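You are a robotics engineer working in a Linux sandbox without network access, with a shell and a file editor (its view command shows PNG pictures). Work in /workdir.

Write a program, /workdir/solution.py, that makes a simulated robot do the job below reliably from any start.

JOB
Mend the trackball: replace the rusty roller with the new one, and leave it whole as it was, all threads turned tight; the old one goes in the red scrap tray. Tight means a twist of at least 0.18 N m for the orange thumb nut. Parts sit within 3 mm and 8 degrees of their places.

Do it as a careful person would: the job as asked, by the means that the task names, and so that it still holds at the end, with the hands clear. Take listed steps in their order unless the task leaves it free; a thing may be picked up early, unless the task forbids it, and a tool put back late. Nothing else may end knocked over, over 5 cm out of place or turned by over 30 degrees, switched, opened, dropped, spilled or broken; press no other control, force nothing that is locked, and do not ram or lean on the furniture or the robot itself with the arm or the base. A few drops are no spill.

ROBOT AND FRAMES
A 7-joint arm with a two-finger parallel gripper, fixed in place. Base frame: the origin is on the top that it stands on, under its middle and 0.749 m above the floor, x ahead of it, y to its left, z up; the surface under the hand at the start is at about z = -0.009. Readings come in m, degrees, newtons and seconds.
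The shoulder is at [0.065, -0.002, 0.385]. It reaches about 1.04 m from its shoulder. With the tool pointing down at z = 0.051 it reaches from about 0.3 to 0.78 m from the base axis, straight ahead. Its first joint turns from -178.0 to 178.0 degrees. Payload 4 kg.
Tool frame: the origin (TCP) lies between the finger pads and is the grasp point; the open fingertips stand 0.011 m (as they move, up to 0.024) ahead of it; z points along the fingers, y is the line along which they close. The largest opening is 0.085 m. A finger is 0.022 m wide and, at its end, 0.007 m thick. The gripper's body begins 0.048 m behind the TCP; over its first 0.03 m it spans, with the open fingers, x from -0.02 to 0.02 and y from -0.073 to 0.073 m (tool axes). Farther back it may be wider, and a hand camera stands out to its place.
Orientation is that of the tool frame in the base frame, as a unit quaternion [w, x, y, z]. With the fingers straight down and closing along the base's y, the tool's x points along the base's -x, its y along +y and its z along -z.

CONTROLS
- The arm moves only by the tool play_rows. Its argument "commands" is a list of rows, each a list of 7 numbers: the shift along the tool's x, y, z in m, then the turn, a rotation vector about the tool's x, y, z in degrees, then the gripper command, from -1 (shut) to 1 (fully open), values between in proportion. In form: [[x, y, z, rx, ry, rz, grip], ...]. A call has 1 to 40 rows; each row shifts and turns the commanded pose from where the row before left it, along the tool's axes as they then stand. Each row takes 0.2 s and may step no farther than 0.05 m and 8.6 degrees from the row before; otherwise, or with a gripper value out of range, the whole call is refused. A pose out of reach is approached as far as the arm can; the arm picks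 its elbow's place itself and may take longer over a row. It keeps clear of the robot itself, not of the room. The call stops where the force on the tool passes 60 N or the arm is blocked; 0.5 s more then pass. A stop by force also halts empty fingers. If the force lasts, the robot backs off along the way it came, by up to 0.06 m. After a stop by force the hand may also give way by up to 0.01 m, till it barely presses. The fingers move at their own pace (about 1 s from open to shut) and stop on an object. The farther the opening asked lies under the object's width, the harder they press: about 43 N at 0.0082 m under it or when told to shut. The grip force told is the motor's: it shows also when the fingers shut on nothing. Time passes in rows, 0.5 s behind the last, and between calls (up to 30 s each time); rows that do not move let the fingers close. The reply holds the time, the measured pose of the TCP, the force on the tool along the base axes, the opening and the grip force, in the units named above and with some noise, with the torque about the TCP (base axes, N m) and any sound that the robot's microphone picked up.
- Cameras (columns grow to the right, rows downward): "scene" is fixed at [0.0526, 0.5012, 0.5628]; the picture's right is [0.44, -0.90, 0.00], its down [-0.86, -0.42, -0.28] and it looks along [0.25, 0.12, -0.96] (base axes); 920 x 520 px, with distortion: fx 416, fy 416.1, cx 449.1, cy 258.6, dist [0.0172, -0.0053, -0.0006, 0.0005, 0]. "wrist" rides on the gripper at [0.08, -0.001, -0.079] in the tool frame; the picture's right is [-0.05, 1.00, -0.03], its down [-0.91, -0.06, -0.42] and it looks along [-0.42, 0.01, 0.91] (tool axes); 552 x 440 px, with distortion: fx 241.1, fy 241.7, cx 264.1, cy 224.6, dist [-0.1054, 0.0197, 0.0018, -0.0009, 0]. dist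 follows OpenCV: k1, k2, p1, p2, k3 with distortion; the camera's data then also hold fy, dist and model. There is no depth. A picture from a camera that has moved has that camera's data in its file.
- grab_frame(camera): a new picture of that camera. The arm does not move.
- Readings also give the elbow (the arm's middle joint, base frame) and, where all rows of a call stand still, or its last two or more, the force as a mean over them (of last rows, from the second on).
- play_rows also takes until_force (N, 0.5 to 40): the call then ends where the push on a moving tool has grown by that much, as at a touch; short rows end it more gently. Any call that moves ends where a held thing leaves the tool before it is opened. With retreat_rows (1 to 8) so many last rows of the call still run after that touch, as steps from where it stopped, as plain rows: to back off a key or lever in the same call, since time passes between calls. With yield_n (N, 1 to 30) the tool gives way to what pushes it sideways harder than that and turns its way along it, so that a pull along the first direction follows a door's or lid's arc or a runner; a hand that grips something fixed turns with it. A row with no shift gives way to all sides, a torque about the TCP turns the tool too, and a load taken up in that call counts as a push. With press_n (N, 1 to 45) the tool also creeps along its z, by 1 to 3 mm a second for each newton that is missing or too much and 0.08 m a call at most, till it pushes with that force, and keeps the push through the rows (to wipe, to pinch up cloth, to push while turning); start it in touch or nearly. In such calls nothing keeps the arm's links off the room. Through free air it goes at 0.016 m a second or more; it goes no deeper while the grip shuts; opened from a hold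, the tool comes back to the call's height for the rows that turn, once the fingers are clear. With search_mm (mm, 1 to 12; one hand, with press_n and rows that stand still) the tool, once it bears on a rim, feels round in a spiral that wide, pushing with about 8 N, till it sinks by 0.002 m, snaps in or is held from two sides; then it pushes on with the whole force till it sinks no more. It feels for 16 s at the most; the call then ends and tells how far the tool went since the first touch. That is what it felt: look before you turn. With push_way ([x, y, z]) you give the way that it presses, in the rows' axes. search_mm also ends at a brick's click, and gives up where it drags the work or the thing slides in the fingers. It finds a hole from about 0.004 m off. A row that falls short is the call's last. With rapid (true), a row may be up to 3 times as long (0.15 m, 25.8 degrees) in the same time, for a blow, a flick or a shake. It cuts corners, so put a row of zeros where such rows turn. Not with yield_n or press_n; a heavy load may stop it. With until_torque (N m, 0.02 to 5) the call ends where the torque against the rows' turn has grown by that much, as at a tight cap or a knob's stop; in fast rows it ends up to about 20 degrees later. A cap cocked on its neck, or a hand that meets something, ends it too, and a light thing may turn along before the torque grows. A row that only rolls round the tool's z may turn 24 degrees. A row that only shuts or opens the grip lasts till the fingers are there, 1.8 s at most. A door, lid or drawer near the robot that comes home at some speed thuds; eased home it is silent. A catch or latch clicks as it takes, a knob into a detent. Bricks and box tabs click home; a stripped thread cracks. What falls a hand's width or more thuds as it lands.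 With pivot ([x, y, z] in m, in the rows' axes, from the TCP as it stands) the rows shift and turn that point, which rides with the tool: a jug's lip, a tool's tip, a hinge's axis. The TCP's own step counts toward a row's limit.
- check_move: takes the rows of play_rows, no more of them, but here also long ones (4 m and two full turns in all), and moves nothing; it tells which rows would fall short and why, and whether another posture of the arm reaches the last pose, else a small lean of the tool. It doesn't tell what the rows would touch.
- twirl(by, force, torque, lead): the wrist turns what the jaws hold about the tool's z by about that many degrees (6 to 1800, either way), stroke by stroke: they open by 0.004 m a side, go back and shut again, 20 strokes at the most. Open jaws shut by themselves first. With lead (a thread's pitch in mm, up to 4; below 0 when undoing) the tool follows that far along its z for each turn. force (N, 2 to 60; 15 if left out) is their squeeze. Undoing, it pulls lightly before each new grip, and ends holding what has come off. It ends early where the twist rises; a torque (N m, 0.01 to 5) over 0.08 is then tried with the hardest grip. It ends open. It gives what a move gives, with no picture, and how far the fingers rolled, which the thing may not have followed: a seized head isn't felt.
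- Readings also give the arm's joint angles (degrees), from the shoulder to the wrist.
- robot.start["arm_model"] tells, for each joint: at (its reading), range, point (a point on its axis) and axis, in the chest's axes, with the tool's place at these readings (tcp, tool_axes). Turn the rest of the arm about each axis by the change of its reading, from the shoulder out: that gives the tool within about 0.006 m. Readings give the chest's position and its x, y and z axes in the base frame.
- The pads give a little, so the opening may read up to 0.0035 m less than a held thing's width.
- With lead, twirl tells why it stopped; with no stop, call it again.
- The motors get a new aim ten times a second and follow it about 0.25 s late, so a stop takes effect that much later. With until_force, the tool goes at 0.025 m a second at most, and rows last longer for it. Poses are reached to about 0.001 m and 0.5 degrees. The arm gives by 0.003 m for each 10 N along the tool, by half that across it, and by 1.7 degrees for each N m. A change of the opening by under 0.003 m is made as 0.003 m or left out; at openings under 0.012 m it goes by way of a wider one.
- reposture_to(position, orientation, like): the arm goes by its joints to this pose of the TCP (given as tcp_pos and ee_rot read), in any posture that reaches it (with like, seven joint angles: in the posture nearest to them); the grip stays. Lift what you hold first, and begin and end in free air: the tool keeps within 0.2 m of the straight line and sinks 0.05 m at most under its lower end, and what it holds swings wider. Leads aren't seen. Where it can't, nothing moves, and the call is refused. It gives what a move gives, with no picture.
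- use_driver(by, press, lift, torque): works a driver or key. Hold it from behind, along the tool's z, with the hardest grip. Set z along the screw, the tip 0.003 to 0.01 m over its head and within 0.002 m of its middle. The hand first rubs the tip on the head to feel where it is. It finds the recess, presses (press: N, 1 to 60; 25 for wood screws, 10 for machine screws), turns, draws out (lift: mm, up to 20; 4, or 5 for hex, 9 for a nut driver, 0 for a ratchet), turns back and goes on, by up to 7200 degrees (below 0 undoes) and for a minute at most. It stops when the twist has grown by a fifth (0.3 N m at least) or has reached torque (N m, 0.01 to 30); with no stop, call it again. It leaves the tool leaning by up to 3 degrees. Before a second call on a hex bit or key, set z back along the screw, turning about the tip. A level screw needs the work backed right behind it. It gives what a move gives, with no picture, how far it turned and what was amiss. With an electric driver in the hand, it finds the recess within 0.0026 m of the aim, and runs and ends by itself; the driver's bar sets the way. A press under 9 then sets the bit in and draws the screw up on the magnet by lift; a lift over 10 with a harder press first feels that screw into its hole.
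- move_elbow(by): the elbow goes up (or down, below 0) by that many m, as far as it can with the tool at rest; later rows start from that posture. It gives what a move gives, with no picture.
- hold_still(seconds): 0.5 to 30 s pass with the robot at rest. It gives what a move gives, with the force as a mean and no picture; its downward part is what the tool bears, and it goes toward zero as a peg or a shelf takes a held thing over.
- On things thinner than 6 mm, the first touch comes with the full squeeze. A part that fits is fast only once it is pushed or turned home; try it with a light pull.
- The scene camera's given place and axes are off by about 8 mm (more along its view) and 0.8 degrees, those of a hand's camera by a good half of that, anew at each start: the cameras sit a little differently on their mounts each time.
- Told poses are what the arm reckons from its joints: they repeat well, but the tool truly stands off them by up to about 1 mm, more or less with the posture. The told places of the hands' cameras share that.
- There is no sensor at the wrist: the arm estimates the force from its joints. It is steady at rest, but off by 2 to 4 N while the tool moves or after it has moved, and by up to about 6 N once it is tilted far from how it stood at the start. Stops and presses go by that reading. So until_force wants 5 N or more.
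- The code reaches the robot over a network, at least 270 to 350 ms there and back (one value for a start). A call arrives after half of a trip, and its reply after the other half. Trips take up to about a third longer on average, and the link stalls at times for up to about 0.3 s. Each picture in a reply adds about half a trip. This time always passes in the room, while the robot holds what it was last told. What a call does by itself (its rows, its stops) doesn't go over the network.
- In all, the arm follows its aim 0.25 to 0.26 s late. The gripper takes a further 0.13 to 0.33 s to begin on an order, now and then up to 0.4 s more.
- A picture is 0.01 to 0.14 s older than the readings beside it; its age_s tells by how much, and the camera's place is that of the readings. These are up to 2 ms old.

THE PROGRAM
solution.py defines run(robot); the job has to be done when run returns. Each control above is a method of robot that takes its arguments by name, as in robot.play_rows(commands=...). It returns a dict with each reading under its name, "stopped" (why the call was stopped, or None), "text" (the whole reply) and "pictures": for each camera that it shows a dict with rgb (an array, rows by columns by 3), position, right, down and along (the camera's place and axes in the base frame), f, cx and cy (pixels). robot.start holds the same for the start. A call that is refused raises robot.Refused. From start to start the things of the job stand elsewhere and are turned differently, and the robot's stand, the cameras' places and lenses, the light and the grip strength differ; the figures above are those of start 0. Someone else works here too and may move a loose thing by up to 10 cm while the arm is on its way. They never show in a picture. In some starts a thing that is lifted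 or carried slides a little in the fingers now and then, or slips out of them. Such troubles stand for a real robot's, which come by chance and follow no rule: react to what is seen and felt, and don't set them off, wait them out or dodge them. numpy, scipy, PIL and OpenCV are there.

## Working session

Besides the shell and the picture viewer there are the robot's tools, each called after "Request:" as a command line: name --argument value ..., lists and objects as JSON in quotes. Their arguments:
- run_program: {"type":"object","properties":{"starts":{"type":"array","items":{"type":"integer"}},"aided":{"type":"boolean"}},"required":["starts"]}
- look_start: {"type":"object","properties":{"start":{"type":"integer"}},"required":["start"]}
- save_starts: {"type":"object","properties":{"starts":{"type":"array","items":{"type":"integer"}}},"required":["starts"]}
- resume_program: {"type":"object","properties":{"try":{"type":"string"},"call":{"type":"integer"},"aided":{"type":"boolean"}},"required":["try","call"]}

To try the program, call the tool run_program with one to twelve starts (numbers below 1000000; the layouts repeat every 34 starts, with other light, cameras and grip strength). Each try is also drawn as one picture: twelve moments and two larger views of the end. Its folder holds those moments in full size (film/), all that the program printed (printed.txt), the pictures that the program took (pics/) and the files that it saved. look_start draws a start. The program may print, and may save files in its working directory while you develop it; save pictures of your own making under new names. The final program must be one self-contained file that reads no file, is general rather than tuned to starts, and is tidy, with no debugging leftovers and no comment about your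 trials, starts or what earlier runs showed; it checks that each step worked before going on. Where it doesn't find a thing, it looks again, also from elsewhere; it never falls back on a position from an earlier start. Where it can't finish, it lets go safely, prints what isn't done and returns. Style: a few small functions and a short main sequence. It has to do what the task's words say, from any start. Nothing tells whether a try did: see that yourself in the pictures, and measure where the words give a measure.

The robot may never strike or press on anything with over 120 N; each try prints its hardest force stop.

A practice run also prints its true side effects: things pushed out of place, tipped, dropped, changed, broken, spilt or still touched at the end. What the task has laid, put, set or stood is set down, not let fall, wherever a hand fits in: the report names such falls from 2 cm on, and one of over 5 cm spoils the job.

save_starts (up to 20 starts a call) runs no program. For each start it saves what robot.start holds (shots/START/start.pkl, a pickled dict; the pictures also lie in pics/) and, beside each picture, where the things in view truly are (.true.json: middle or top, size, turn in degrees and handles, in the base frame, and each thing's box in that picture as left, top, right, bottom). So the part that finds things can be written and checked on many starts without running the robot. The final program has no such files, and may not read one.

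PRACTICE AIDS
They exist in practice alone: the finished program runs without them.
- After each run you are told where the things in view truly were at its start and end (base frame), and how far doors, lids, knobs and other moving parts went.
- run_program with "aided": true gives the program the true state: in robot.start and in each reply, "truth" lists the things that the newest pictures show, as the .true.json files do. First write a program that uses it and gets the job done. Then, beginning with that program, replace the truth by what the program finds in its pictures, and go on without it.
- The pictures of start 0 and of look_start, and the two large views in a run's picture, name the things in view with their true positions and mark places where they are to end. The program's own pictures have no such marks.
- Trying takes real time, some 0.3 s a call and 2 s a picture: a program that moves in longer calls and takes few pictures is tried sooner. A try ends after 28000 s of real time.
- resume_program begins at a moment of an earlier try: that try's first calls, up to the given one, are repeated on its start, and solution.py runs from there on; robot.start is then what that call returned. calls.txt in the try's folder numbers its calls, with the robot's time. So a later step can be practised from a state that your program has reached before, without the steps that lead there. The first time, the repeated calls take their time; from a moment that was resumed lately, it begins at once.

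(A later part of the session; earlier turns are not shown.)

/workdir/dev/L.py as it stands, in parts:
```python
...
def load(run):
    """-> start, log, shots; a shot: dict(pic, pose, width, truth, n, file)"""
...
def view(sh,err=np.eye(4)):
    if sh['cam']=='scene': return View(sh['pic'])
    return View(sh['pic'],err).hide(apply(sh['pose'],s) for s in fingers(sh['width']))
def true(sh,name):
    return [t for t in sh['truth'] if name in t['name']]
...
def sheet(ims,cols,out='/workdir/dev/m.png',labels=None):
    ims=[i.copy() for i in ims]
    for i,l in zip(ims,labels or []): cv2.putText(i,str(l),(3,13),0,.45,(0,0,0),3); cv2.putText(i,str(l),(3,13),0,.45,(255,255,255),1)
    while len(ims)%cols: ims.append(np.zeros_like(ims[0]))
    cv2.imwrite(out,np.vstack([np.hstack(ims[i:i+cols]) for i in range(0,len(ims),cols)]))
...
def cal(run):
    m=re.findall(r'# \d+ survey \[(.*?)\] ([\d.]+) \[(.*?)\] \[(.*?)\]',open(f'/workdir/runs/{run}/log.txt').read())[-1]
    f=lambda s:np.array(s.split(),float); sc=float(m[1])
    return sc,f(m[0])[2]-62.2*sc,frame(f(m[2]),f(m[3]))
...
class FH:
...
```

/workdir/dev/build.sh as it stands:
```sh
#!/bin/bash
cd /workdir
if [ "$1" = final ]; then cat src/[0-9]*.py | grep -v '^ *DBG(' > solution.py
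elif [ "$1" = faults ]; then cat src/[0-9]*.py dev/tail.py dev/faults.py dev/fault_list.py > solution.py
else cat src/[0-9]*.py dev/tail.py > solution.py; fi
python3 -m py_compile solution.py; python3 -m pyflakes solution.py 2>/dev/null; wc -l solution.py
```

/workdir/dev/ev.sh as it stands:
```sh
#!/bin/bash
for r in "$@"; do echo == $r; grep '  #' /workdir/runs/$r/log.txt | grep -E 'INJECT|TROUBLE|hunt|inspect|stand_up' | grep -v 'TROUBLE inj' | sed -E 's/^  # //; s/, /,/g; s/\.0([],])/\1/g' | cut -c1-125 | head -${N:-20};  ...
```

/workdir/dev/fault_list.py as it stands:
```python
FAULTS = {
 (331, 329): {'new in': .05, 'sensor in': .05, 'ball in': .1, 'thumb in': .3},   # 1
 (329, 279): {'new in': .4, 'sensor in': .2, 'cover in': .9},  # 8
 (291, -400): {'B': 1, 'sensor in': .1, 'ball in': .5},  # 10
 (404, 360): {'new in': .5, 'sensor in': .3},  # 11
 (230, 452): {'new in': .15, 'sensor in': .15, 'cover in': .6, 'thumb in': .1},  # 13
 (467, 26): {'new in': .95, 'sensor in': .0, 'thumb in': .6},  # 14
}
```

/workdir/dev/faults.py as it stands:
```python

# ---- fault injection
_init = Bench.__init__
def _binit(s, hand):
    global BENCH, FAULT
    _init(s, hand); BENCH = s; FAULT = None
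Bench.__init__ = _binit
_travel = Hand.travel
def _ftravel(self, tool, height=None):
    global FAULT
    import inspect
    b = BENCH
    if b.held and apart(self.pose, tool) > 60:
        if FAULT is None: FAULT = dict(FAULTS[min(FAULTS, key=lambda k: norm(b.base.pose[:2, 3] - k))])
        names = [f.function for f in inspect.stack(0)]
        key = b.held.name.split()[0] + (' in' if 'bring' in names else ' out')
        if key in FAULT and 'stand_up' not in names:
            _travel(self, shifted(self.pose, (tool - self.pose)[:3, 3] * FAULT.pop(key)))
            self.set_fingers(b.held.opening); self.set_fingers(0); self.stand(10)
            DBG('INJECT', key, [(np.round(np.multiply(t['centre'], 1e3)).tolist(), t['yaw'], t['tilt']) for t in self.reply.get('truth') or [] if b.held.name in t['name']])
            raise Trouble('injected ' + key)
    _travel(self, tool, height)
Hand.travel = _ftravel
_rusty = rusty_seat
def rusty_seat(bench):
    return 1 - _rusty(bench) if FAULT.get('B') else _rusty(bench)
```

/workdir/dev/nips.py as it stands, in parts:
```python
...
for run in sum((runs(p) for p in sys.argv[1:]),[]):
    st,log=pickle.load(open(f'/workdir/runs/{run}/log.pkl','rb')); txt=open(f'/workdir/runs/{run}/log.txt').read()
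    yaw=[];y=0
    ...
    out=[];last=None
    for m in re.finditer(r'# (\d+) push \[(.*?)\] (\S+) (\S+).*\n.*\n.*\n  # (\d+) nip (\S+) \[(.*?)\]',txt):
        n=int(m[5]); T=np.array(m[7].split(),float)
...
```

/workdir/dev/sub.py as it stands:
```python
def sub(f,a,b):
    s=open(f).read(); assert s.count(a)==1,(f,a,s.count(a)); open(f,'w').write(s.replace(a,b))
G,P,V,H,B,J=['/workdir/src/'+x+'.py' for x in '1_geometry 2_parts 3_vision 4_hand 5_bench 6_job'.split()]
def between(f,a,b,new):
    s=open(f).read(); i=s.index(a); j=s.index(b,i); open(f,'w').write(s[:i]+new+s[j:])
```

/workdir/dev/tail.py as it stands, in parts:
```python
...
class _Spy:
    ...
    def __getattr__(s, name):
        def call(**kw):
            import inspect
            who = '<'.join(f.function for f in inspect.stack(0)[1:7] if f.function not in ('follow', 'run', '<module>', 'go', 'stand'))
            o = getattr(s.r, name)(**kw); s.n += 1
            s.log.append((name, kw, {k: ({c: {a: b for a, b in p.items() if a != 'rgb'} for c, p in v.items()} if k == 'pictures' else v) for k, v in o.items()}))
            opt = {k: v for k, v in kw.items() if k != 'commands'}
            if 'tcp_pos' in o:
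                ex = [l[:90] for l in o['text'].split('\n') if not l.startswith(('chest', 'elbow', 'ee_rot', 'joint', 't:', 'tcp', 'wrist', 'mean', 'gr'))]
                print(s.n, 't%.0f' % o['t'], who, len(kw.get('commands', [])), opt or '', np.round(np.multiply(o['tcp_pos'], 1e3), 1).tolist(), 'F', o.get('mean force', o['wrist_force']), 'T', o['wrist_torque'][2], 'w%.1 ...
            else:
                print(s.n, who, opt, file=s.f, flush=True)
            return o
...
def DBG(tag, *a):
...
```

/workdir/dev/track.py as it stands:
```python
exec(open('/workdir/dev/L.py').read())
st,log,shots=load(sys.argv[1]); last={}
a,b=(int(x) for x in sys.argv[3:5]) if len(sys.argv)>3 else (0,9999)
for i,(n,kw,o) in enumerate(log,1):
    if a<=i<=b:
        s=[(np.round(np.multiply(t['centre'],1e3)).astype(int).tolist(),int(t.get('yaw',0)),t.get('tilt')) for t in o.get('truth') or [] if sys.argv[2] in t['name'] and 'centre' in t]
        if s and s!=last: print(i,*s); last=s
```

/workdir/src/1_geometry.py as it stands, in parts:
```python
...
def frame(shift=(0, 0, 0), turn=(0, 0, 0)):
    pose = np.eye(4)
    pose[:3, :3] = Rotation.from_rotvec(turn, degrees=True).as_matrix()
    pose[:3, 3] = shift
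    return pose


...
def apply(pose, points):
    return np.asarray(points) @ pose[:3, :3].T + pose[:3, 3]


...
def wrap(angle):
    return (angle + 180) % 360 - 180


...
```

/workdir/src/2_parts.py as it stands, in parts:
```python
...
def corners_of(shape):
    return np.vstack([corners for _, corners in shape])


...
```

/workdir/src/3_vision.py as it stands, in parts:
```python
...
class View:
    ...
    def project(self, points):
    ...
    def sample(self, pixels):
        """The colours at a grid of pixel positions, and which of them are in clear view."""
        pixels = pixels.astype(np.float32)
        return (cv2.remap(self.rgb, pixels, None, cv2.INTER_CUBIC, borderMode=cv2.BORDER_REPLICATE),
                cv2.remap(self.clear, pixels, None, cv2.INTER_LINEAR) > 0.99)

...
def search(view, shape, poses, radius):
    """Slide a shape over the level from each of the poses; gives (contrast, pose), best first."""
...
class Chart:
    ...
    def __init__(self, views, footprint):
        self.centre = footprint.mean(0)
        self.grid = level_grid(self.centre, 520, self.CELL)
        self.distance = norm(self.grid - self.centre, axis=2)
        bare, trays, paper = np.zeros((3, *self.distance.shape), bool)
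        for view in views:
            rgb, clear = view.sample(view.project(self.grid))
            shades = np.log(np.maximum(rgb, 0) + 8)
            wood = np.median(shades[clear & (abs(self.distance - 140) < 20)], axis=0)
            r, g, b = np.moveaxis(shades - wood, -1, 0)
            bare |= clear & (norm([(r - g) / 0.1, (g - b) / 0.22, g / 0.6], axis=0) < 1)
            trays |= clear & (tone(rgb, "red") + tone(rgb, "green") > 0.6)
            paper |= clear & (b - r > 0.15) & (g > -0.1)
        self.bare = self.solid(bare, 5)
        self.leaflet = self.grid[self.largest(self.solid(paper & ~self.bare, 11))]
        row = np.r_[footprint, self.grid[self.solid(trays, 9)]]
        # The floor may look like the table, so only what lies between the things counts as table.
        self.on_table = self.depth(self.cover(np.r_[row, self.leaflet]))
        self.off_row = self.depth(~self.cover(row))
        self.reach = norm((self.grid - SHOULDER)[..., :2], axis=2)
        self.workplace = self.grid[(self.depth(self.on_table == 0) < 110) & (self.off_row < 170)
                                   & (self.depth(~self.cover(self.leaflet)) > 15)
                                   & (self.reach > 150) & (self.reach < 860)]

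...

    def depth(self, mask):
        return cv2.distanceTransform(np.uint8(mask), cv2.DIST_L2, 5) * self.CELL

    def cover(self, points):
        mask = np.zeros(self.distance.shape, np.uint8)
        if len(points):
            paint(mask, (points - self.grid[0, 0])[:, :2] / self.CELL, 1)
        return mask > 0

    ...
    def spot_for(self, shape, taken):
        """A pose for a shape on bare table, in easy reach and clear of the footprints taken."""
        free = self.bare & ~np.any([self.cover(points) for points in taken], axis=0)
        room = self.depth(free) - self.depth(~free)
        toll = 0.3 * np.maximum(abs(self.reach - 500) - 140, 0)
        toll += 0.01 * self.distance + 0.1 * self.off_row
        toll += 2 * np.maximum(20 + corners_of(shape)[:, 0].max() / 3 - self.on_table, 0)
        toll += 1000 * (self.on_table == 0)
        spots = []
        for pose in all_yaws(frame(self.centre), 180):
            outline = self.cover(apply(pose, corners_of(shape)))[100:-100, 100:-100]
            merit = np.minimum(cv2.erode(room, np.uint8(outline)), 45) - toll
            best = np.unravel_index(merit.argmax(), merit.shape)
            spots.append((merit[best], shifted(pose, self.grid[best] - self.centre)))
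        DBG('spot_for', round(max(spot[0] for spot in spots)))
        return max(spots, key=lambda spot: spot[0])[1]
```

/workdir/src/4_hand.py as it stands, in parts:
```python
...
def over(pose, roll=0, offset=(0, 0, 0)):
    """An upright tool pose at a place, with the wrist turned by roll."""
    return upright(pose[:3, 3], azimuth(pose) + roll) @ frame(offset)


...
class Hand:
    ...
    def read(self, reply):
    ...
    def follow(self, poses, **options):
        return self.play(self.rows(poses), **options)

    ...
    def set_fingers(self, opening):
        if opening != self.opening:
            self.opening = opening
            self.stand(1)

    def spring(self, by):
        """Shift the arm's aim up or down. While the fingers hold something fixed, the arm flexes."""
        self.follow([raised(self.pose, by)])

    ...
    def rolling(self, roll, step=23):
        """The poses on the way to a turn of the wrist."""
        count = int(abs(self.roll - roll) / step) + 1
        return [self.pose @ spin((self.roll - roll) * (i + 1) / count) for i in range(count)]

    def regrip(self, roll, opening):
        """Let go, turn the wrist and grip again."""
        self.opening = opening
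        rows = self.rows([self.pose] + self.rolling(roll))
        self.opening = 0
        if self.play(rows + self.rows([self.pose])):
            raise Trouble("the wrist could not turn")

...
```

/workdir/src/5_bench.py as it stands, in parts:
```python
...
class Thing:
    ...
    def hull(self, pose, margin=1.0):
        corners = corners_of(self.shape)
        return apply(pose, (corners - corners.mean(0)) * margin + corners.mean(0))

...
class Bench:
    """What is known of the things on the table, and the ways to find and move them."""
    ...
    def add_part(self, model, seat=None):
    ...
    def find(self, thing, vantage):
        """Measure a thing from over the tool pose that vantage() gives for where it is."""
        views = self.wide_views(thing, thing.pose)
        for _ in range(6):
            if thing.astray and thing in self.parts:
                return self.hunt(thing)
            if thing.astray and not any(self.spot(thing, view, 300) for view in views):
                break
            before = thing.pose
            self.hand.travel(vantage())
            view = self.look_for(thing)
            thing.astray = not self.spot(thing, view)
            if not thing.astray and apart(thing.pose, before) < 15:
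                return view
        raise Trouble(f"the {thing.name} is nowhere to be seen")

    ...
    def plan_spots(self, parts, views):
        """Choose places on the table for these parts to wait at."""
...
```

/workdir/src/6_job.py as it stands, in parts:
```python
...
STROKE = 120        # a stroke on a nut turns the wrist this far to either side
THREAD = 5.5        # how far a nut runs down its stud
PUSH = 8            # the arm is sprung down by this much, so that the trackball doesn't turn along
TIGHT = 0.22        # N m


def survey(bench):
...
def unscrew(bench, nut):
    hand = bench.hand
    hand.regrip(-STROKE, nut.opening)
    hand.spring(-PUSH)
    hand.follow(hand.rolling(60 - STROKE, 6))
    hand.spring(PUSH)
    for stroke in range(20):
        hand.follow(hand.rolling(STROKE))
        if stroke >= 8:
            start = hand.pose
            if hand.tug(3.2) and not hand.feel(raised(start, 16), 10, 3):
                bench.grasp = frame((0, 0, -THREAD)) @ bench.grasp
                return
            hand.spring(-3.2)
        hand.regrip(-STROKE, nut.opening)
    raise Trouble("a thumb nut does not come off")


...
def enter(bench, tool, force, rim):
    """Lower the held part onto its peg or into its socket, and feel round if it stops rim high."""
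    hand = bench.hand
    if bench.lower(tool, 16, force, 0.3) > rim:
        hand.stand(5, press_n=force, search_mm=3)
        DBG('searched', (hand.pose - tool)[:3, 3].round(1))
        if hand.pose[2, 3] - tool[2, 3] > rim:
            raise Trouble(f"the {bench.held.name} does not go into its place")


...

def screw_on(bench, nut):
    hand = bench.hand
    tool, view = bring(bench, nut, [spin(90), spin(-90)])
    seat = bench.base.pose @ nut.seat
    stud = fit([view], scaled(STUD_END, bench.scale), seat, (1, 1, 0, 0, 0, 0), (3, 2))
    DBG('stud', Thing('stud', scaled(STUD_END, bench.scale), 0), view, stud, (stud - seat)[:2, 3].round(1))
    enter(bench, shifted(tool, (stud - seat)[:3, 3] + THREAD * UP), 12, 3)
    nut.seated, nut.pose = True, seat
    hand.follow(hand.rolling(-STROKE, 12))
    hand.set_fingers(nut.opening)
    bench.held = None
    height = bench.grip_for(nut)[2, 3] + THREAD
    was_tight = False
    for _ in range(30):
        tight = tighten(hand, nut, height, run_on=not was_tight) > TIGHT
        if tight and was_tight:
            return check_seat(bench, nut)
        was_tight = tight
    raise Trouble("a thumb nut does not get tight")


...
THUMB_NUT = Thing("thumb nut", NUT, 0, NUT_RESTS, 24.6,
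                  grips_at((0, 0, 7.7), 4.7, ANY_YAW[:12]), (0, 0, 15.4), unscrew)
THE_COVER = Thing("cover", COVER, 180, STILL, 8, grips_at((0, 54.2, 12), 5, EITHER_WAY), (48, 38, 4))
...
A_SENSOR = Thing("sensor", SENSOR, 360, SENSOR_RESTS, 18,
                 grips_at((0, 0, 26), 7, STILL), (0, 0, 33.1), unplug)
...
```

```bash
cd /workdir && python3 - <<'E'
exec(open('dev/sub.py').read())
sub(J,"PUSH = 8            #","PUSH = 14           #")
sub(J,'''    hand.follow(hand.rolling(60 - STROKE, 6))
    hand.spring(PUSH)
    for stroke in range(20):
        hand.follow(hand.rolling(STROKE))
        if stroke >= 8:
''','''    hand.follow(hand.rolling(60 - STROKE, 6))
    hand.follow(hand.rolling(STROKE))
    hand.spring(PUSH)
    for stroke in range(1, 20):
        hand.regrip(-STROKE, nut.opening)
        hand.follow(hand.rolling(STROKE))
        if stroke >= 8:
''')
sub(J,'''            hand.spring(-3.2)
        hand.regrip(-STROKE, nut.opening)
''','''            hand.spring(-3.2)
''')
between(J,"    for _ in range(6):\n        hand.follow(hand.rolling(hand.roll","def screw_on",'''    while len(twists) < 6 and np.sum(np.subtract(twists, idle) > 0.45) < 2:
        hand.follow(hand.rolling(hand.roll - 4))
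        twists.append(hand.twist)
    DBG('push', hand.force, round(hand.pose[2, 3] - height, 1), round(hand.roll), idle, round(spare, 2))
    hand.spring(PUSH)
    hand.set_fingers(nut.opening)
    twists = np.subtract(twists, hand.twist)
    DBG('nip', round(max(twists[-4:].mean(), np.sort(twists)[-2] - RIPPLE), 2), np.round(twists, 2), hand.twist)
    return max(twists[-4:].mean(), np.sort(twists)[-2] - RIPPLE)


''')
sub(J,"TIGHT = 0.22        # N m\n","TIGHT = 0.22        # N m\nRIPPLE = 0.18       # N m: how far a single reading of the twist may be off\n")
sub(J,'''        if tight and was_tight:
            return check_seat''','''        if tight and was_tight:
            bench.find(bench.base, lambda: over(bench.base.pose))
            return check_seat''')
E
python3 - <<'E'
import glob,re,collections
c={}
for f in sorted(glob.glob('/workdir/runs/0*/log.txt')):
    if re.search(r'# \d+ survey \[',open(f).read()): c[int(f.split('start')[1].split('/')[0])%34]=f.split('/')[-2]
print(len(c),[v.replace('start','') for k,v in sorted(c.items())])
E
ls runs | cut -c1-3 | uniq -c | paste -sd' '; ls runs/008_start* -d | head -3; ls dev
```

```text
20 ['021_340', '026_1021', '021_2', '021_445', '021_4', '026_1025', '026_1026', '027_7', '026_1028', '022_9', '027_1030', '026_1031', '021_658', '025_13', '026_1034', '027_1035', '020_21', '021_29', '021_30', '020_237']
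      1 002       1 004       1 005       1 006       1 007       1 008       1 009       1 010       1 011       1 012       1 013       1 014       1 015       8 016       4 017       4 018       4 019       8 020       8 021       6 022       6 023       6 024       6 025       8 026       3 027
runs/008_start0
D.npy
L.py
build.sh
cal16.pkl
ds.sh
e_survey.py
ev.sh
fault_list.py
faults.py
g1.py
g2.py
lg.sh
lib0.py
m.png
m2.png
mk_roll.py
mont.py
nips.py
nutlog.py
ov.py
ov_scene_0.png
ov_scene_12.png
ov_scene_24.png
ov_wrist_0.png
ov_wrist_17.png
roll.pkl
rollers.pkl
slides.py
src_020
src_021
sub.py
t_a.py
t_b.py
t_blind.py
t_c.py
t_cal.py
t_col.py
t_d.py
t_dim.py
t_e.py
t_f.py
t_free.py
t_g.py
t_h.py
t_hole.py
t_i.py
t_j.py
t_new.py
t_plate.py
t_scene.py
t_spot.py
tail.py
track.py
v0.py
x_tight.py
```

```bash
cd /workdir && cat > dev/t_k.py <<'E'
exec(open('/workdir/dev/L.py').read())
M=[]
def DBG(*a): M.append(a[1])
c={}
for f in sorted(glob.glob('/workdir/runs/0*/log.txt')):
    if re.search(r'# \d+ survey \[',open(f).read()) and 'err' in open(f).read(): c[int(f.split('start')[1].split('/')[0])%34]=f.split('/')[-2]
ims=[];lab=[]
for k,run in sorted(c.items()):
    if len(sys.argv)>1 and k not in eval(sys.argv[1]): continue
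    st,log,shots=load(run); sc,tz,err=cal(run)
    t=true(shots[1],'trackball base')[0]; base=frame((*np.multiply(t['centre'][:2],1e3),tz),(0,0,t['yaw']))
    vs=[view(s,err) for s in shots if s['cam']=='wrist' and s['pose'][2,3]>250][:2]
    b=Bench(FH()); b.scale,b.table=sc,tz; b.base.pose=base; M.clear()
    parts=[b.add_part(m) for m in (THE_COVER,THUMB_NUT,THUMB_NUT,A_SENSOR)]; b.plan_spots(parts,vs); ch=b.chart
    S=[v.sample(v.project(ch.grid)) for v in vs]; im=np.where(S[1][1][...,None],S[1][0],S[0][0]*S[0][1][...,None])
    im=np.ascontiguousarray(np.uint8(np.clip(im,0,255))[:,:,::-1])
    for m,col in ((ch.bare,(255,255,0)),(ch.on_table>0,(255,0,0))): cv2.drawContours(im,cv2.findContours(np.uint8(m),cv2.RETR_LIST,cv2.CHAIN_APPROX_NONE)[0],-1,col,1)
    for p in parts: im[ch.cover(p.hull(p.spot))]=(255,0,255)
    ims.append(im); lab.append(f'{k} {M}')
sheet(ims,5,labels=lab)
E
python3 dev/t_k.py
```

```text
(no output)
```

View /workdir/dev/m.png

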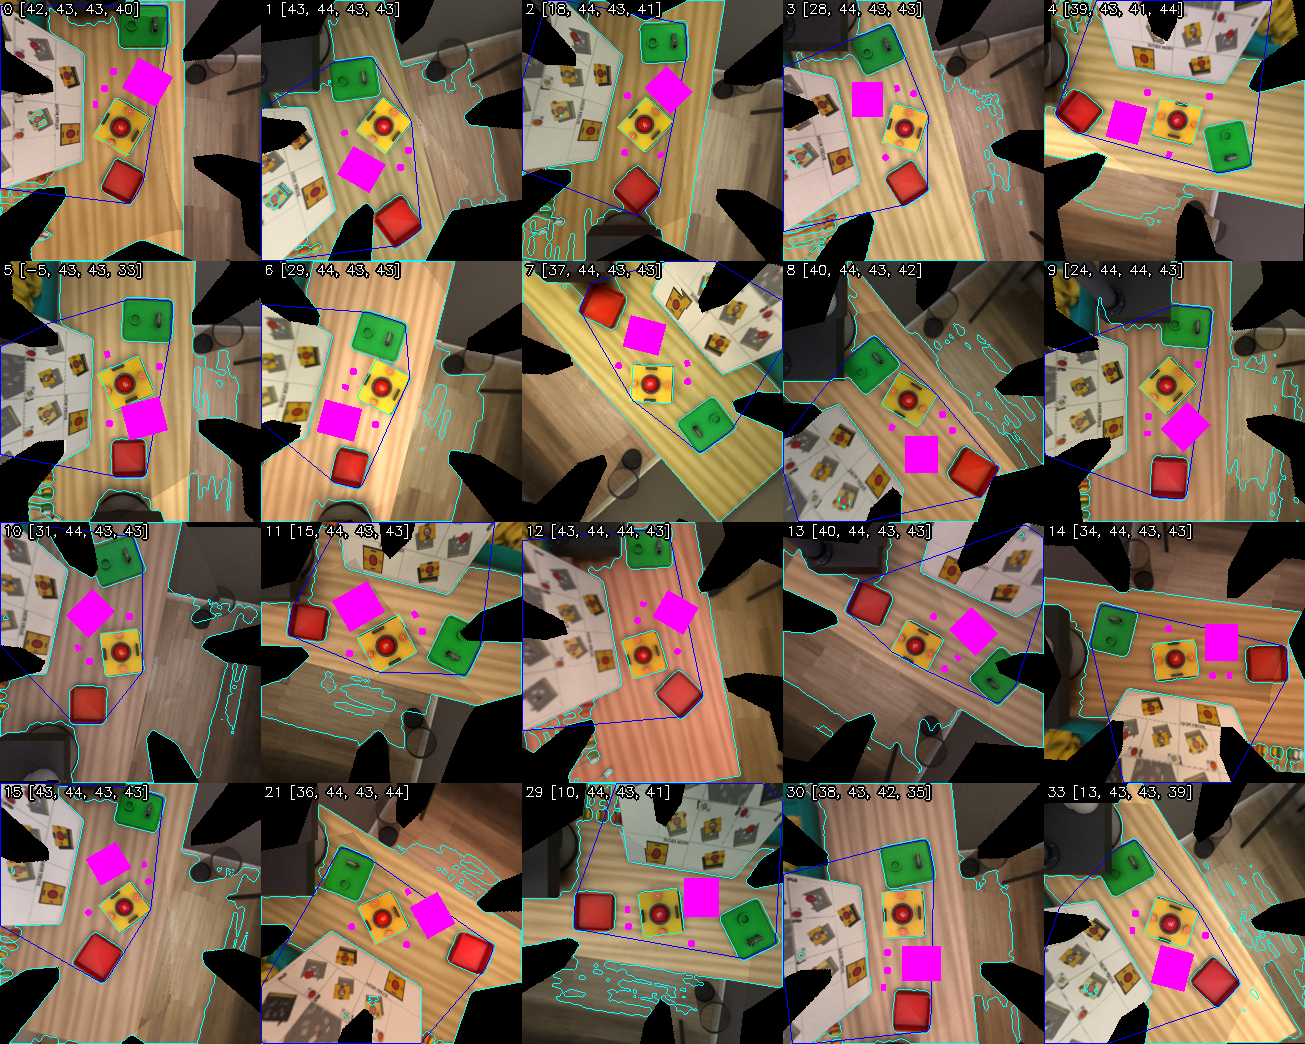

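```bash
cd /workdir && python3 - <<'E'
exec(open('dev/sub.py').read())
between(V,"        # The floor may look like the table","        self.off_row",'''        # The floor may look like the table, so only what lies between the things is surely table.
        self.off_table = self.inset(~self.cover(np.r_[row, self.leaflet]))
''')
sub(V,"(self.depth(self.on_table == 0) < 110)","(self.off_table < 110)")
sub(V,'''    def depth(self, mask):
        return cv2.distanceTransform(np.uint8(mask), cv2.DIST_L2, 5) * self.CELL
''','''    def inset(self, mask):
        """How far each cell lies inside a mask; below 0 outside it."""
        inside, outside = (cv2.distanceTransform(np.uint8(m), cv2.DIST_L2, 5) for m in (mask, ~mask))
        return np.clip(inside - outside, -999, 999) * self.CELL
''')
s=open(V).read().replace("self.depth(free) - self.depth(~free)","self.inset(free)").replace("self.off_row = self.depth(~self.cover(row))","self.off_row = self.inset(~self.cover(row)).clip(0)").replace("self.depth(","self.inset("); open(V,'w').write(s)
between(V,"        toll += 2 * np.maximum(20 +","        spots = []","        toll += np.maximum(self.off_table + 20 + corners_of(shape)[:, 0].max() / 3, 0)\n")
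sub(V,'''            merit = np.minimum(cv2.erode(room, np.uint8(outline)), 45) - toll
''','''            gap = cv2.erode(room, np.uint8(outline))
            merit = np.minimum(gap, 45) + 6 * np.minimum(gap - 15, 0) - toll
''')
E
python3 dev/t_k.py '(2,3,5,9,10,11,13,15,29,33)'
```

```text
Traceback (most recent call last):
  File "/workdir/dev/t_k.py", line 17, in <module>
    for m,col in ((ch.bare,(255,255,0)),(ch.on_table>0,(255,0,0))): cv2.drawContours(im,cv2.findContours(np.uint8(m),cv2.RETR_LIST,cv2.CHAIN_APPROX_NONE)[0],-1,col,1)
                                         ^^^^^^^^^^^
AttributeError: 'Chart' object has no attribute 'on_table'. Did you mean: 'off_table'?
```

View /workdir/dev/m.png

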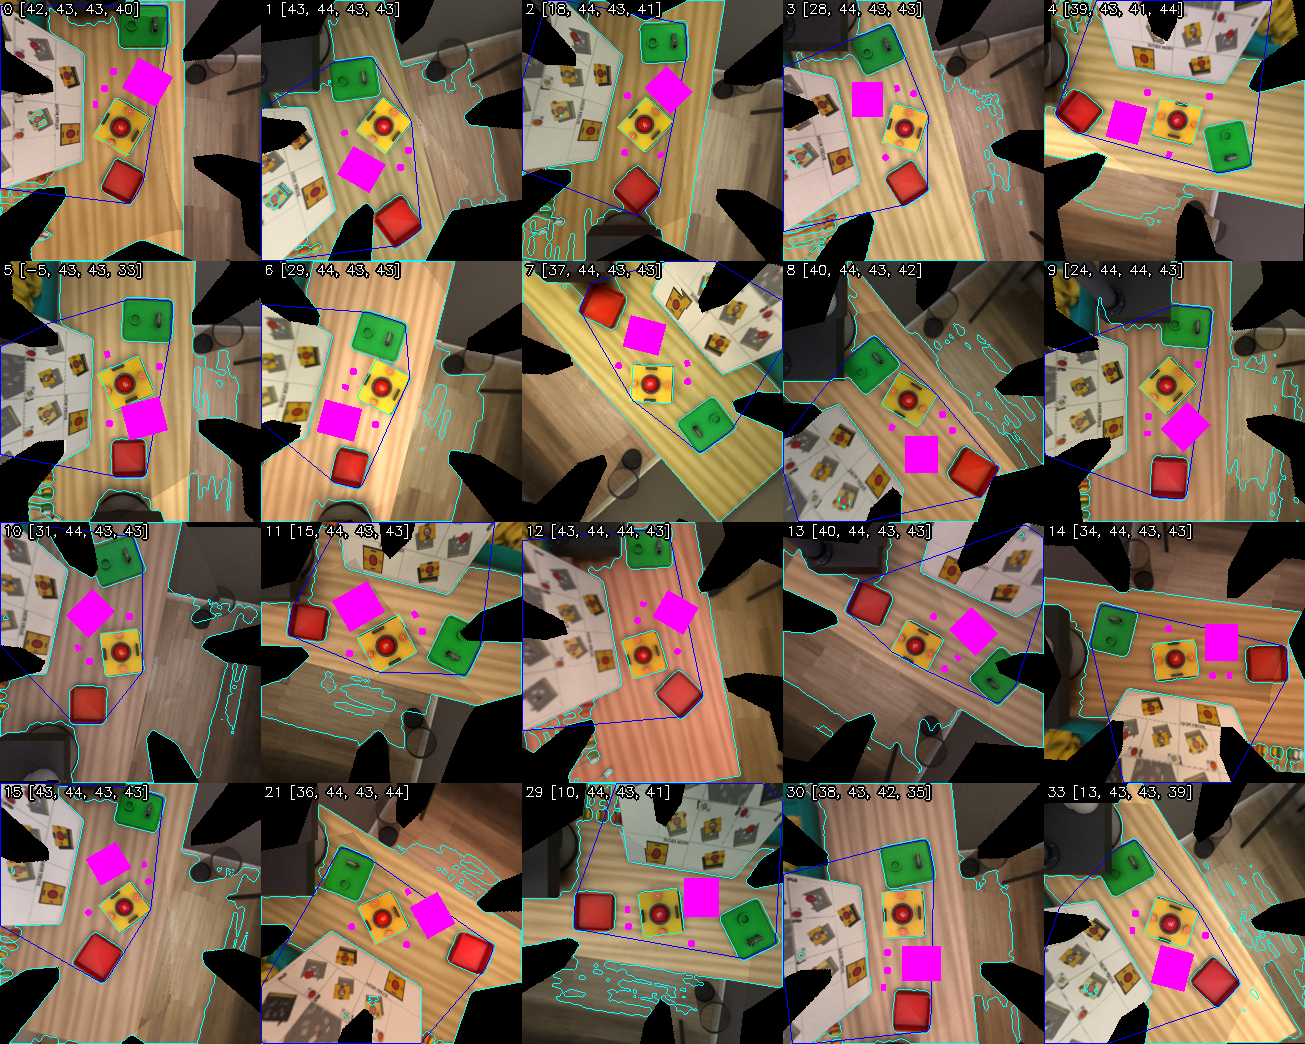

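```bash
cd /workdir && sed -i 's/ch.on_table>0/ch.off_table<0/' dev/t_k.py && rm dev/m.png && python3 dev/t_k.py '(2,5,11,29,33)'
```

```text
(no output)
```

View /workdir/dev/m.png

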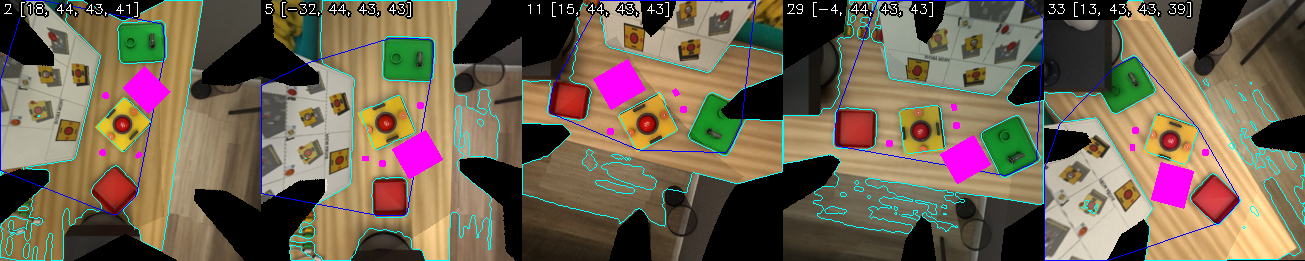

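```bash
cd /workdir && dev/build.sh && cp -r src dev/src_028
```

```text
1469 solution.py
```

Request:
run_program --starts '[1025,1035,1036,1037,1038,1039,1040,1042]' --aided true

```text
start 1025: the program ran to its end; ended at 1290 s after 561 calls; force stops 0; side effects: none; picture: runs/028_start1025/film.png
truly, at the start (base frame, m): trackball base middle [0.016, -0.551, 0.034], turned 157.0 degrees; new roller middle [0.14, -0.793, 0.016], turned 93.0 degrees; red ball middle [0.016, -0.551, 0.051], turned 157.0 degrees; trackball cover middle [0.016, -0.551, 0.067], turned 157.0 degrees; orange thumb nut middle [0.073, -0.575, 0.068], turned 157.0 degrees; orange thumb nut middle [-0.04, -0.528, 0.068], turned 157.0 degrees; scrap top [0.025, -0.263, -0.001], turned 89.0 degrees; red lead plug middle [-0.344, -0.29, 0.001], turned 141.0 degrees; red lead plug middle [-0.315, -0.27, 0.001], turned 74.0 degrees; trackball leaflet middle [-0.223, -0.52, 0.127], turned 92.0 degrees; orange lead plug middle [-0.292, -0.23, 0.001], turned 92.0 degrees; red patch lead middle [-0.458, -0.31, -0.003]; orange lead plug middle [-0.293, -0.19, 0.001], turned 92.0 degrees; orange patch lead middle [-0.422, -0.214, -0.003]; yellow lead plug middle [-0.292, -0.168, 0.0], turned 92.0 degrees; yellow patch lead middle [-0.404, -0.151, -0.003]
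truly, at the end (base frame, m): trackball base middle [0.012, -0.547, 0.034], turned 158.0 degrees; red ball middle [0.012, -0.547, 0.051], turned 160.0 degrees; trackball cover middle [0.013, -0.548, 0.067], turned 158.0 degrees; orange thumb nut middle [0.069, -0.57, 0.068], turned 161.0 degrees; rusty roller middle [0.045, -0.28, 0.009], turned 89.0 degrees; scrap top [0.025, -0.263, -0.001], turned 89.0 degrees; spares tray middle [0.097, -0.799, 0.006], turned 93.0 degrees; trackball leaflet middle [-0.223, -0.52, 0.127], turned 92.0 degrees; red scrap tray middle [0.025, -0.263, 0.008], turned 89.0 degrees
calls 561 real 1512 cpu 22

start 1035: the program ran to its end; ended at 1315 s after 571 calls; force stops 0; side effects: none; picture: runs/028_start1035/film.png
truly, at the start (base frame, m): trackball base middle [0.117, 0.609, 0.028], turned 143.0 degrees; new roller middle [0.206, 0.238, 0.011], turned 104.0 degrees; red ball middle [0.117, 0.609, 0.043], turned 143.0 degrees; trackball cover middle [0.117, 0.609, 0.056], turned 143.0 degrees; orange thumb nut middle [0.16, 0.576, 0.059], turned 110.0 degrees; orange thumb nut middle [0.074, 0.641, 0.059], turned 117.0 degrees; scrap top [0.013, 0.802, -0.003], turned 123.0 degrees; trackball leaflet middle [-0.19, 0.449, 0.126], turned 102.0 degrees; spares tray middle [0.171, 0.225, 0.003], turned 104.0 degrees
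truly, at the end (base frame, m): trackball base middle [0.116, 0.609, 0.028], turned 133.0 degrees; new roller middle [0.134, 0.631, 0.023], turned 133.0 degrees; steel roller middle [0.132, 0.587, 0.023], turned -137.0 degrees; red ball middle [0.116, 0.609, 0.043], turned 133.0 degrees; trackball cover middle [0.117, 0.609, 0.056], turned 133.0 degrees; orange thumb nut middle [0.153, 0.57, 0.058], turned -51.0 degrees; orange thumb nut middle [0.08, 0.649, 0.058], turned -54.0 degrees; rusty roller middle [0.044, 0.797, 0.006], turned 34.0 degrees; scrap top [0.013, 0.802, -0.003], turned 123.0 degrees; red scrap tray middle [0.013, 0.802, 0.007], turned 123.0 degrees; trackball leaflet middle [-0.19, 0.449, 0.126], turned 102.0 degrees; spares tray middle [0.171, 0.225, 0.003], turned 104.0 degrees
calls 571 real 1568 cpu 21

start 1036: the program ran to its end; ended at 1323 s after 615 calls; force stops 0; side effects: none; picture: runs/028_start1036/film.png
truly, at the start (base frame, m): trackball base middle [0.154, -0.42, 0.032], turned 111.0 degrees; new roller middle [0.436, -0.729, 0.015], turned 120.0 degrees; red ball middle [0.154, -0.42, 0.047], turned 111.0 degrees; trackball cover middle [0.154, -0.42, 0.061], turned 111.0 degrees; orange thumb nut middle [0.174, -0.471, 0.062], turned 111.0 degrees; orange thumb nut middle [0.135, -0.369, 0.062], turned 111.0 degrees; scrap top [0.056, -0.228, 0.0], turned 111.0 degrees; trackball leaflet middle [-0.024, -0.65, 0.129], turned 122.0 degrees; red scrap tray middle [0.056, -0.228, 0.01], turned 111.0 degrees
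truly, at the end (base frame, m): trackball base middle [0.154, -0.423, 0.032], turned 110.0 degrees; red ball middle [0.154, -0.423, 0.047], turned 105.0 degrees; trackball cover middle [0.154, -0.424, 0.061], turned 109.0 degrees; orange thumb nut middle [0.172, -0.475, 0.062], turned 74.0 degrees; orange thumb nut middle [0.136, -0.372, 0.062], turned 134.0 degrees; rusty roller middle [0.056, -0.244, 0.01], turned 85.0 degrees; scrap top [0.055, -0.228, 0.0], turned 111.0 degrees; trackball leaflet middle [-0.024, -0.65, 0.129], turned 122.0 degrees; red scrap tray middle [0.055, -0.228, 0.01], turned 111.0 degrees; spares tray middle [0.406, -0.75, 0.007], turned 121.0 degrees; orange lead plug middle [-0.203, -0.354, 0.003], turned 140.0 degrees
calls 615 real 1584 cpu 21

start 1037: the program ran to its end; ended at 1193 s after 546 calls; force stops 0; side effects: none; picture: runs/028_start1037/film.png
truly, at the start (base frame, m): trackball base middle [0.129, -0.438, 0.03], turned 129.0 degrees; new roller middle [0.097, -0.811, 0.014], turned 93.0 degrees; red ball middle [0.129, -0.438, 0.045], turned 129.0 degrees; trackball cover middle [0.129, -0.438, 0.059], turned 129.0 degrees; orange thumb nut middle [0.163, -0.481, 0.06], turned 129.0 degrees; orange thumb nut middle [0.094, -0.396, 0.06], turned 129.0 degrees; scrap top [0.078, -0.236, -0.001], turned 95.0 degrees; trackball leaflet middle [-0.239, -0.524, 0.128], turned 92.0 degrees; red scrap tray middle [0.078, -0.236, 0.008], turned 95.0 degrees
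truly, at the end (base frame, m): trackball base middle [0.126, -0.442, 0.03], turned 129.0 degrees; red ball middle [0.126, -0.442, 0.045], turned 143.0 degrees; trackball cover middle [0.126, -0.443, 0.059], turned 130.0 degrees; orange thumb nut middle [0.16, -0.484, 0.06], turned 169.0 degrees; red scrap tray middle [0.078, -0.236, 0.008], turned 95.0 degrees; spares tray middle [0.06, -0.817, 0.005], turned 94.0 degrees; trackball leaflet middle [-0.239, -0.524, 0.128], turned 92.0 degrees
calls 546 real 1354 cpu 22

start 1038: the program ran to its end; ended at 1315 s after 588 calls; force stops 0; side effects: none; picture: runs/028_start1038/film.png
truly, at the start (base frame, m): trackball base middle [0.28, 0.518, 0.029], turned -102.0 degrees; new roller middle [0.472, 0.703, 0.012], turned -135.0 degrees; red ball middle [0.28, 0.518, 0.045], turned -102.0 degrees; trackball cover middle [0.28, 0.518, 0.059], turned -102.0 degrees; orange thumb nut middle [0.292, 0.574, 0.06], turned -102.0 degrees; orange thumb nut middle [0.267, 0.463, 0.06], turned -102.0 degrees; scrap top [0.084, 0.297, -0.004], turned -116.0 degrees; red scrap tray middle [0.084, 0.297, 0.007], turned -116.0 degrees
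truly, at the end (base frame, m): trackball base middle [0.282, 0.519, 0.029], turned -105.0 degrees; red ball middle [0.282, 0.519, 0.045], turned -104.0 degrees; trackball cover middle [0.282, 0.52, 0.059], turned -105.0 degrees; orange thumb nut middle [0.297, 0.574, 0.06], turned -42.0 degrees; rusty roller middle [0.057, 0.286, 0.006], turned -86.0 degrees; scrap top [0.084, 0.297, -0.004], turned -116.0 degrees; spares tray middle [0.502, 0.678, 0.003], turned -136.0 degrees; trackball leaflet middle [0.472, 0.286, 0.125], turned -132.0 degrees; red scrap tray middle [0.084, 0.297, 0.007], turned -116.0 degrees
put_in, try 1: the fingers missed the new roller
calls 588 real 1501 cpu 30

start 1039: the program ran to its end; ended at 1221 s after 554 calls; force stops 0; side effects: none; picture: runs/028_start1039/film.png
truly, at the start (base frame, m): trackball base middle [0.141, -0.426, 0.033], turned 69.0 degrees; new roller middle [0.208, -0.755, 0.015], turned 130.0 degrees; red ball middle [0.141, -0.426, 0.05], turned 69.0 degrees; trackball cover middle [0.141, -0.426, 0.065], turned 69.0 degrees; orange thumb nut middle [0.12, -0.483, 0.066], turned 69.0 degrees; orange thumb nut middle [0.162, -0.37, 0.066], turned 69.0 degrees; scrap top [0.082, -0.242, -0.002], turned 116.0 degrees; trackball leaflet middle [-0.159, -0.547, 0.127], turned 99.0 degrees; orange lead plug middle [-0.266, -0.269, 0.0], turned 100.0 degrees; red scrap tray middle [0.082, -0.242, 0.009], turned 116.0 degrees; orange lead plug middle [-0.273, -0.23, 0.0], turned 99.0 degrees
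truly, at the end (base frame, m): trackball base middle [0.14, -0.425, 0.033], turned 69.0 degrees; new roller middle [0.17, -0.432, 0.027], turned 69.0 degrees; idler roller middle [0.128, -0.397, 0.027], turned 24.0 degrees; red ball middle [0.14, -0.425, 0.05], turned 70.0 degrees; trackball cover middle [0.141, -0.425, 0.065], turned 68.0 degrees; orange thumb nut middle [0.119, -0.481, 0.066], turned 32.0 degrees; orange thumb nut middle [0.162, -0.369, 0.066], turned 7.0 degrees; rusty roller middle [0.072, -0.264, 0.009], turned 86.0 degrees; scrap top [0.082, -0.242, -0.002], turned 116.0 degrees; red scrap tray middle [0.082, -0.242, 0.009], turned 116.0 degrees; trackball leaflet middle [-0.159, -0.547, 0.127], turned 99.0 degrees; spares tray middle [0.179, -0.784, 0.006], turned 130.0 degrees
calls 554 real 1548 cpu 23

start 1040: the program ran to its end; ended at 1371 s after 611 calls; force stops 0; side effects: none; picture: runs/028_start1040/film.png
truly, at the start (base frame, m): trackball base middle [0.033, 0.495, 0.033], turned 156.0 degrees; new roller middle [0.202, 0.207, 0.016], turned 85.0 degrees; red ball middle [0.033, 0.495, 0.049], turned 156.0 degrees; trackball cover middle [0.033, 0.495, 0.063], turned 156.0 degrees; orange thumb nut middle [0.086, 0.472, 0.065], turned 156.0 degrees; orange thumb nut middle [-0.02, 0.518, 0.065], turned 156.0 degrees; scrap top [0.069, 0.779, 0.0], turned 76.0 degrees; trackball leaflet middle [-0.188, 0.428, 0.128], turned 101.0 degrees; red lead plug middle [-0.321, 0.651, 0.002], turned 105.0 degrees; spares tray middle [0.162, 0.207, 0.007], turned 85.0 degrees; orange lead plug middle [-0.304, 0.702, 0.002], turned 101.0 degrees
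truly, at the end (base frame, m): trackball base middle [0.033, 0.495, 0.033], turned 155.0 degrees; new roller middle [0.042, 0.523, 0.028], turned 155.0 degrees; steel roller middle [0.058, 0.479, 0.028], turned -115.0 degrees; red ball middle [0.033, 0.495, 0.049], turned 157.0 degrees; trackball cover middle [0.033, 0.495, 0.063], turned 155.0 degrees; orange thumb nut middle [0.086, 0.471, 0.065], turned -128.0 degrees; orange thumb nut middle [-0.019, 0.519, 0.065], turned -22.0 degrees; rusty roller middle [0.084, 0.762, 0.01], turned 18.0 degrees; scrap top [0.07, 0.78, 0.0], turned 76.0 degrees; trackball leaflet middle [-0.188, 0.428, 0.128], turned 101.0 degrees; spares tray middle [0.161, 0.207, 0.007], turned 85.0 degrees; red scrap tray middle [0.07, 0.78, 0.01], turned 76.0 degrees
calls 611 real 1754 cpu 22

start 1042: the program ran to its end; ended at 1294 s after 598 calls; force stops 0; side effects: none; picture: runs/028_start1042/film.png
truly, at the start (base frame, m): trackball base middle [0.414, 0.252, 0.035], turned 68.0 degrees; new roller middle [0.221, 0.092, 0.016], turned 42.0 degrees; red ball middle [0.414, 0.252, 0.053], turned 68.0 degrees; trackball cover middle [0.414, 0.252, 0.068], turned 68.0 degrees; orange thumb nut middle [0.391, 0.194, 0.07], turned 68.0 degrees; orange thumb nut middle [0.437, 0.311, 0.07], turned 68.0 degrees; scrap top [0.585, 0.495, -0.001], turned 26.0 degrees; red scrap tray middle [0.585, 0.495, 0.01], turned 26.0 degrees; trackball leaflet middle [0.174, 0.533, 0.128], turned 42.0 degrees
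truly, at the end (base frame, m): trackball base middle [0.415, 0.253, 0.035], turned 68.0 degrees; red ball middle [0.415, 0.253, 0.053], turned 72.0 degrees; trackball cover middle [0.415, 0.253, 0.068], turned 68.0 degrees; orange thumb nut middle [0.392, 0.195, 0.07], turned -80.0 degrees; orange thumb nut middle [0.438, 0.311, 0.07], turned -96.0 degrees; rusty roller middle [0.561, 0.508, 0.01], turned 55.0 degrees; scrap top [0.585, 0.495, -0.001], turned 26.0 degrees; red scrap tray middle [0.585, 0.495, 0.01], turned 26.0 degrees; trackball leaflet middle [0.174, 0.533, 0.128], turned 42.0 degrees; spares tray middle [0.189, 0.121, 0.007], turned 42.0 degrees
calls 598 real 1599 cpu 20
```

```bash
cd /workdir && cat > dev/audit.py <<'E'
exec(open('/workdir/dev/L.py').read())
for run in sum((runs(p) for p in sys.argv[1:]),[]):
    st,log=pickle.load(open(f'/workdir/runs/{run}/log.pkl','rb')); txt=open(f'/workdir/runs/{run}/log.txt').read()
    first,last={},{}
    for _,_,o in log:
        T=o.get('truth') or []; b=[t for t in T if t['name']=='trackball base']
        if not b: continue
        B=frame(np.multiply(b[0]['centre'],1e3),(0,0,b[0]['yaw']))
        for t in T:
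            if 'centre' not in t or t is b[0]: continue
            p=apply(inv(B),np.multiply(t['centre'],1e3))
            if norm(p[:2])<65 and p[2]<45:
                k=t['name'].replace('new','rusty')
                if 'nut' in k or 'sensor' in k: k+='+-'[int(p[0]<0)]
                v=(p,wrap(t['yaw']-b[0]['yaw']),t['tilt'],t['name']); first.setdefault(k,v); last[k]=v
    d=max(norm(last[k][0]-first[k][0]) for k in first)
    a=max(abs(wrap(last[k][1]-first[k][1])) for k in first if 'nut' not in k and 'ball' not in k)
    tl={k.split()[0]:last[k][2] for k in first if last[k][2]>3}
    nips=[re.findall(r'nip (\S+)',s)[-2:] for s in txt.split('touch thumb nut')[:-1]]
    F=max(norm(o['wrist_force']) for _,_,o in log if 'wrist_force' in o)
    print(run.replace('start',''),last['rusty roller'][3][:3],len(first),'d%.1f a%d'%(d,a),tl,'F%.0f'%F,nips,'touch',[float(x.split()[-1]) for x in re.findall(r'touch [a-z ]+\[(.*?)\]',txt)],'S',txt.count('searched'),'L',txt.count(' lower '))
E
python3 dev/audit.py '028*' | tr -d "'"; dev/ev.sh 028_start1038; python3 dev/track.py 028_start1038 'new roller' 150 230 | head -5; python3 dev/nips.py '028*1035' '028*1038' '028*1037'
```

```text
028_1025 new 9 d1.4 a1 {} F46 [[0.56, 0.53], [0.53, 0.78]] touch [0.2, 1.5, 0.1, 0.2, -0.7, -0.4] S 1 L 13
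028_1035 new 9 d1.6 a0 {} F31 [[0.37, 0.61], [0.37, 0.54]] touch [-0.1, -0.2, -0.1, -0.2, -0.4, -0.6] S 2 L 12
028_1036 new 9 d1.3 a0 {} F40 [[0.31, 0.41], [0.36, 0.54]] touch [0.2, 1.5, 0.2, 0.3, -0.2, -0.2] S 1 L 12
028_1037 new 9 d1.0 a0 {} F40 [[0.46, 0.62], [0.45, 0.58]] touch [0.0, 1.3, 0.3, 0.0, -0.3, -0.5] S 0 L 13
028_1038 new 9 d2.0 a1 {} F36 [[0.4, 0.57], [0.26, 0.67]] touch [0.1, 1.3, 0.1, 0.3, -0.6, -0.4] S 2 L 13
028_1039 new 9 d1.9 a1 {} F44 [[0.45, 0.47], [0.49, 0.29]] touch [0.2, 1.4, 0.3, 0.0, -0.1, -0.3] S 1 L 12
028_1040 new 9 d0.6 a0 {} F32 [[0.46, 0.4], [0.27, 0.3]] touch [0.1, 1.2, 0.0, -0.2, -0.6, -0.6] S 2 L 12
028_1042 new 9 d1.0 a1 {idler: 8} F39 [[0.46, 0.61], [0.47, 0.6]] touch [0.6, 1.6, 0.4, 0.4, -0.0, 0.1] S 0 L 12
== 028_start1038
185 TROUBLE the fingers missed the new roller 
189 hunt new roller 0.9 at [469.2,700.6,16.2] y-134 err [-2.8,-2.4,4.2] dy2 tilt0
193 inspect new roller 0.72 up [0.12 0.   0.99] at [471.3,703,16.7] y-137 err [-0.7,-0,4.7] dy-1 tilt0
150 ([472, 703, 12], -135, 0)
185 ([472, 703, 12], -136, 0)
197 ([472, 704, 12], -136, 1)
198 ([472, 703, 27], -137, 1)
199 ([320, 497, 308], -22, 19)
028_1035 s0.93 0.37±0.13 F20 z-0.5 r-2 | 0.61±0.00 F22 z0.7 r-5 | 0.37±0.10 F25 z-0.5 r-1 | 0.54±0.00 F25 z-0.3 r-2
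028_1038 s0.98 -0.16±0.06 F26 z-0.8 r0 | 0.10±0.08 F26 z-1.2 r0 | -0.20±0.04 F26 z-0.6 r0 | 0.40±0.17 F28 z-1.4 r-1 | 0.57±0.00 F27 z-0.6 r-1 | -0.06±0.02 F23 z-1.5 r0 | 0.26±0.23 F23 z-2.0 r0 | 0.67±0.00 F20 z1.3 r-1
028_1037 s0.94 -0.09±0.08 F31 z-0.7 r0 | 0.46±0.05 F38 z-0.2 r0 | 0.62±nan F32 z0.5 r0 | 0.45±0.12 F27 z-0.5 r0 | 0.58±nan F26 z0.2 r-1
numpy/_core/_methods.py:222: RuntimeWarning: Degrees of freedom <= 0 for slice
  ret = _var(a, axis=axis, dtype=dtype, out=out, ddof=ddof,
numpy/_core/_methods.py:180: RuntimeWarning: invalid value encountered in divide
  arrmean = um.true_divide(arrmean, div, out=arrmean,
numpy/_core/_methods.py:214: RuntimeWarning: invalid value encountered in scalar divide
  ret = ret.dtype.type(ret / rcount)
```

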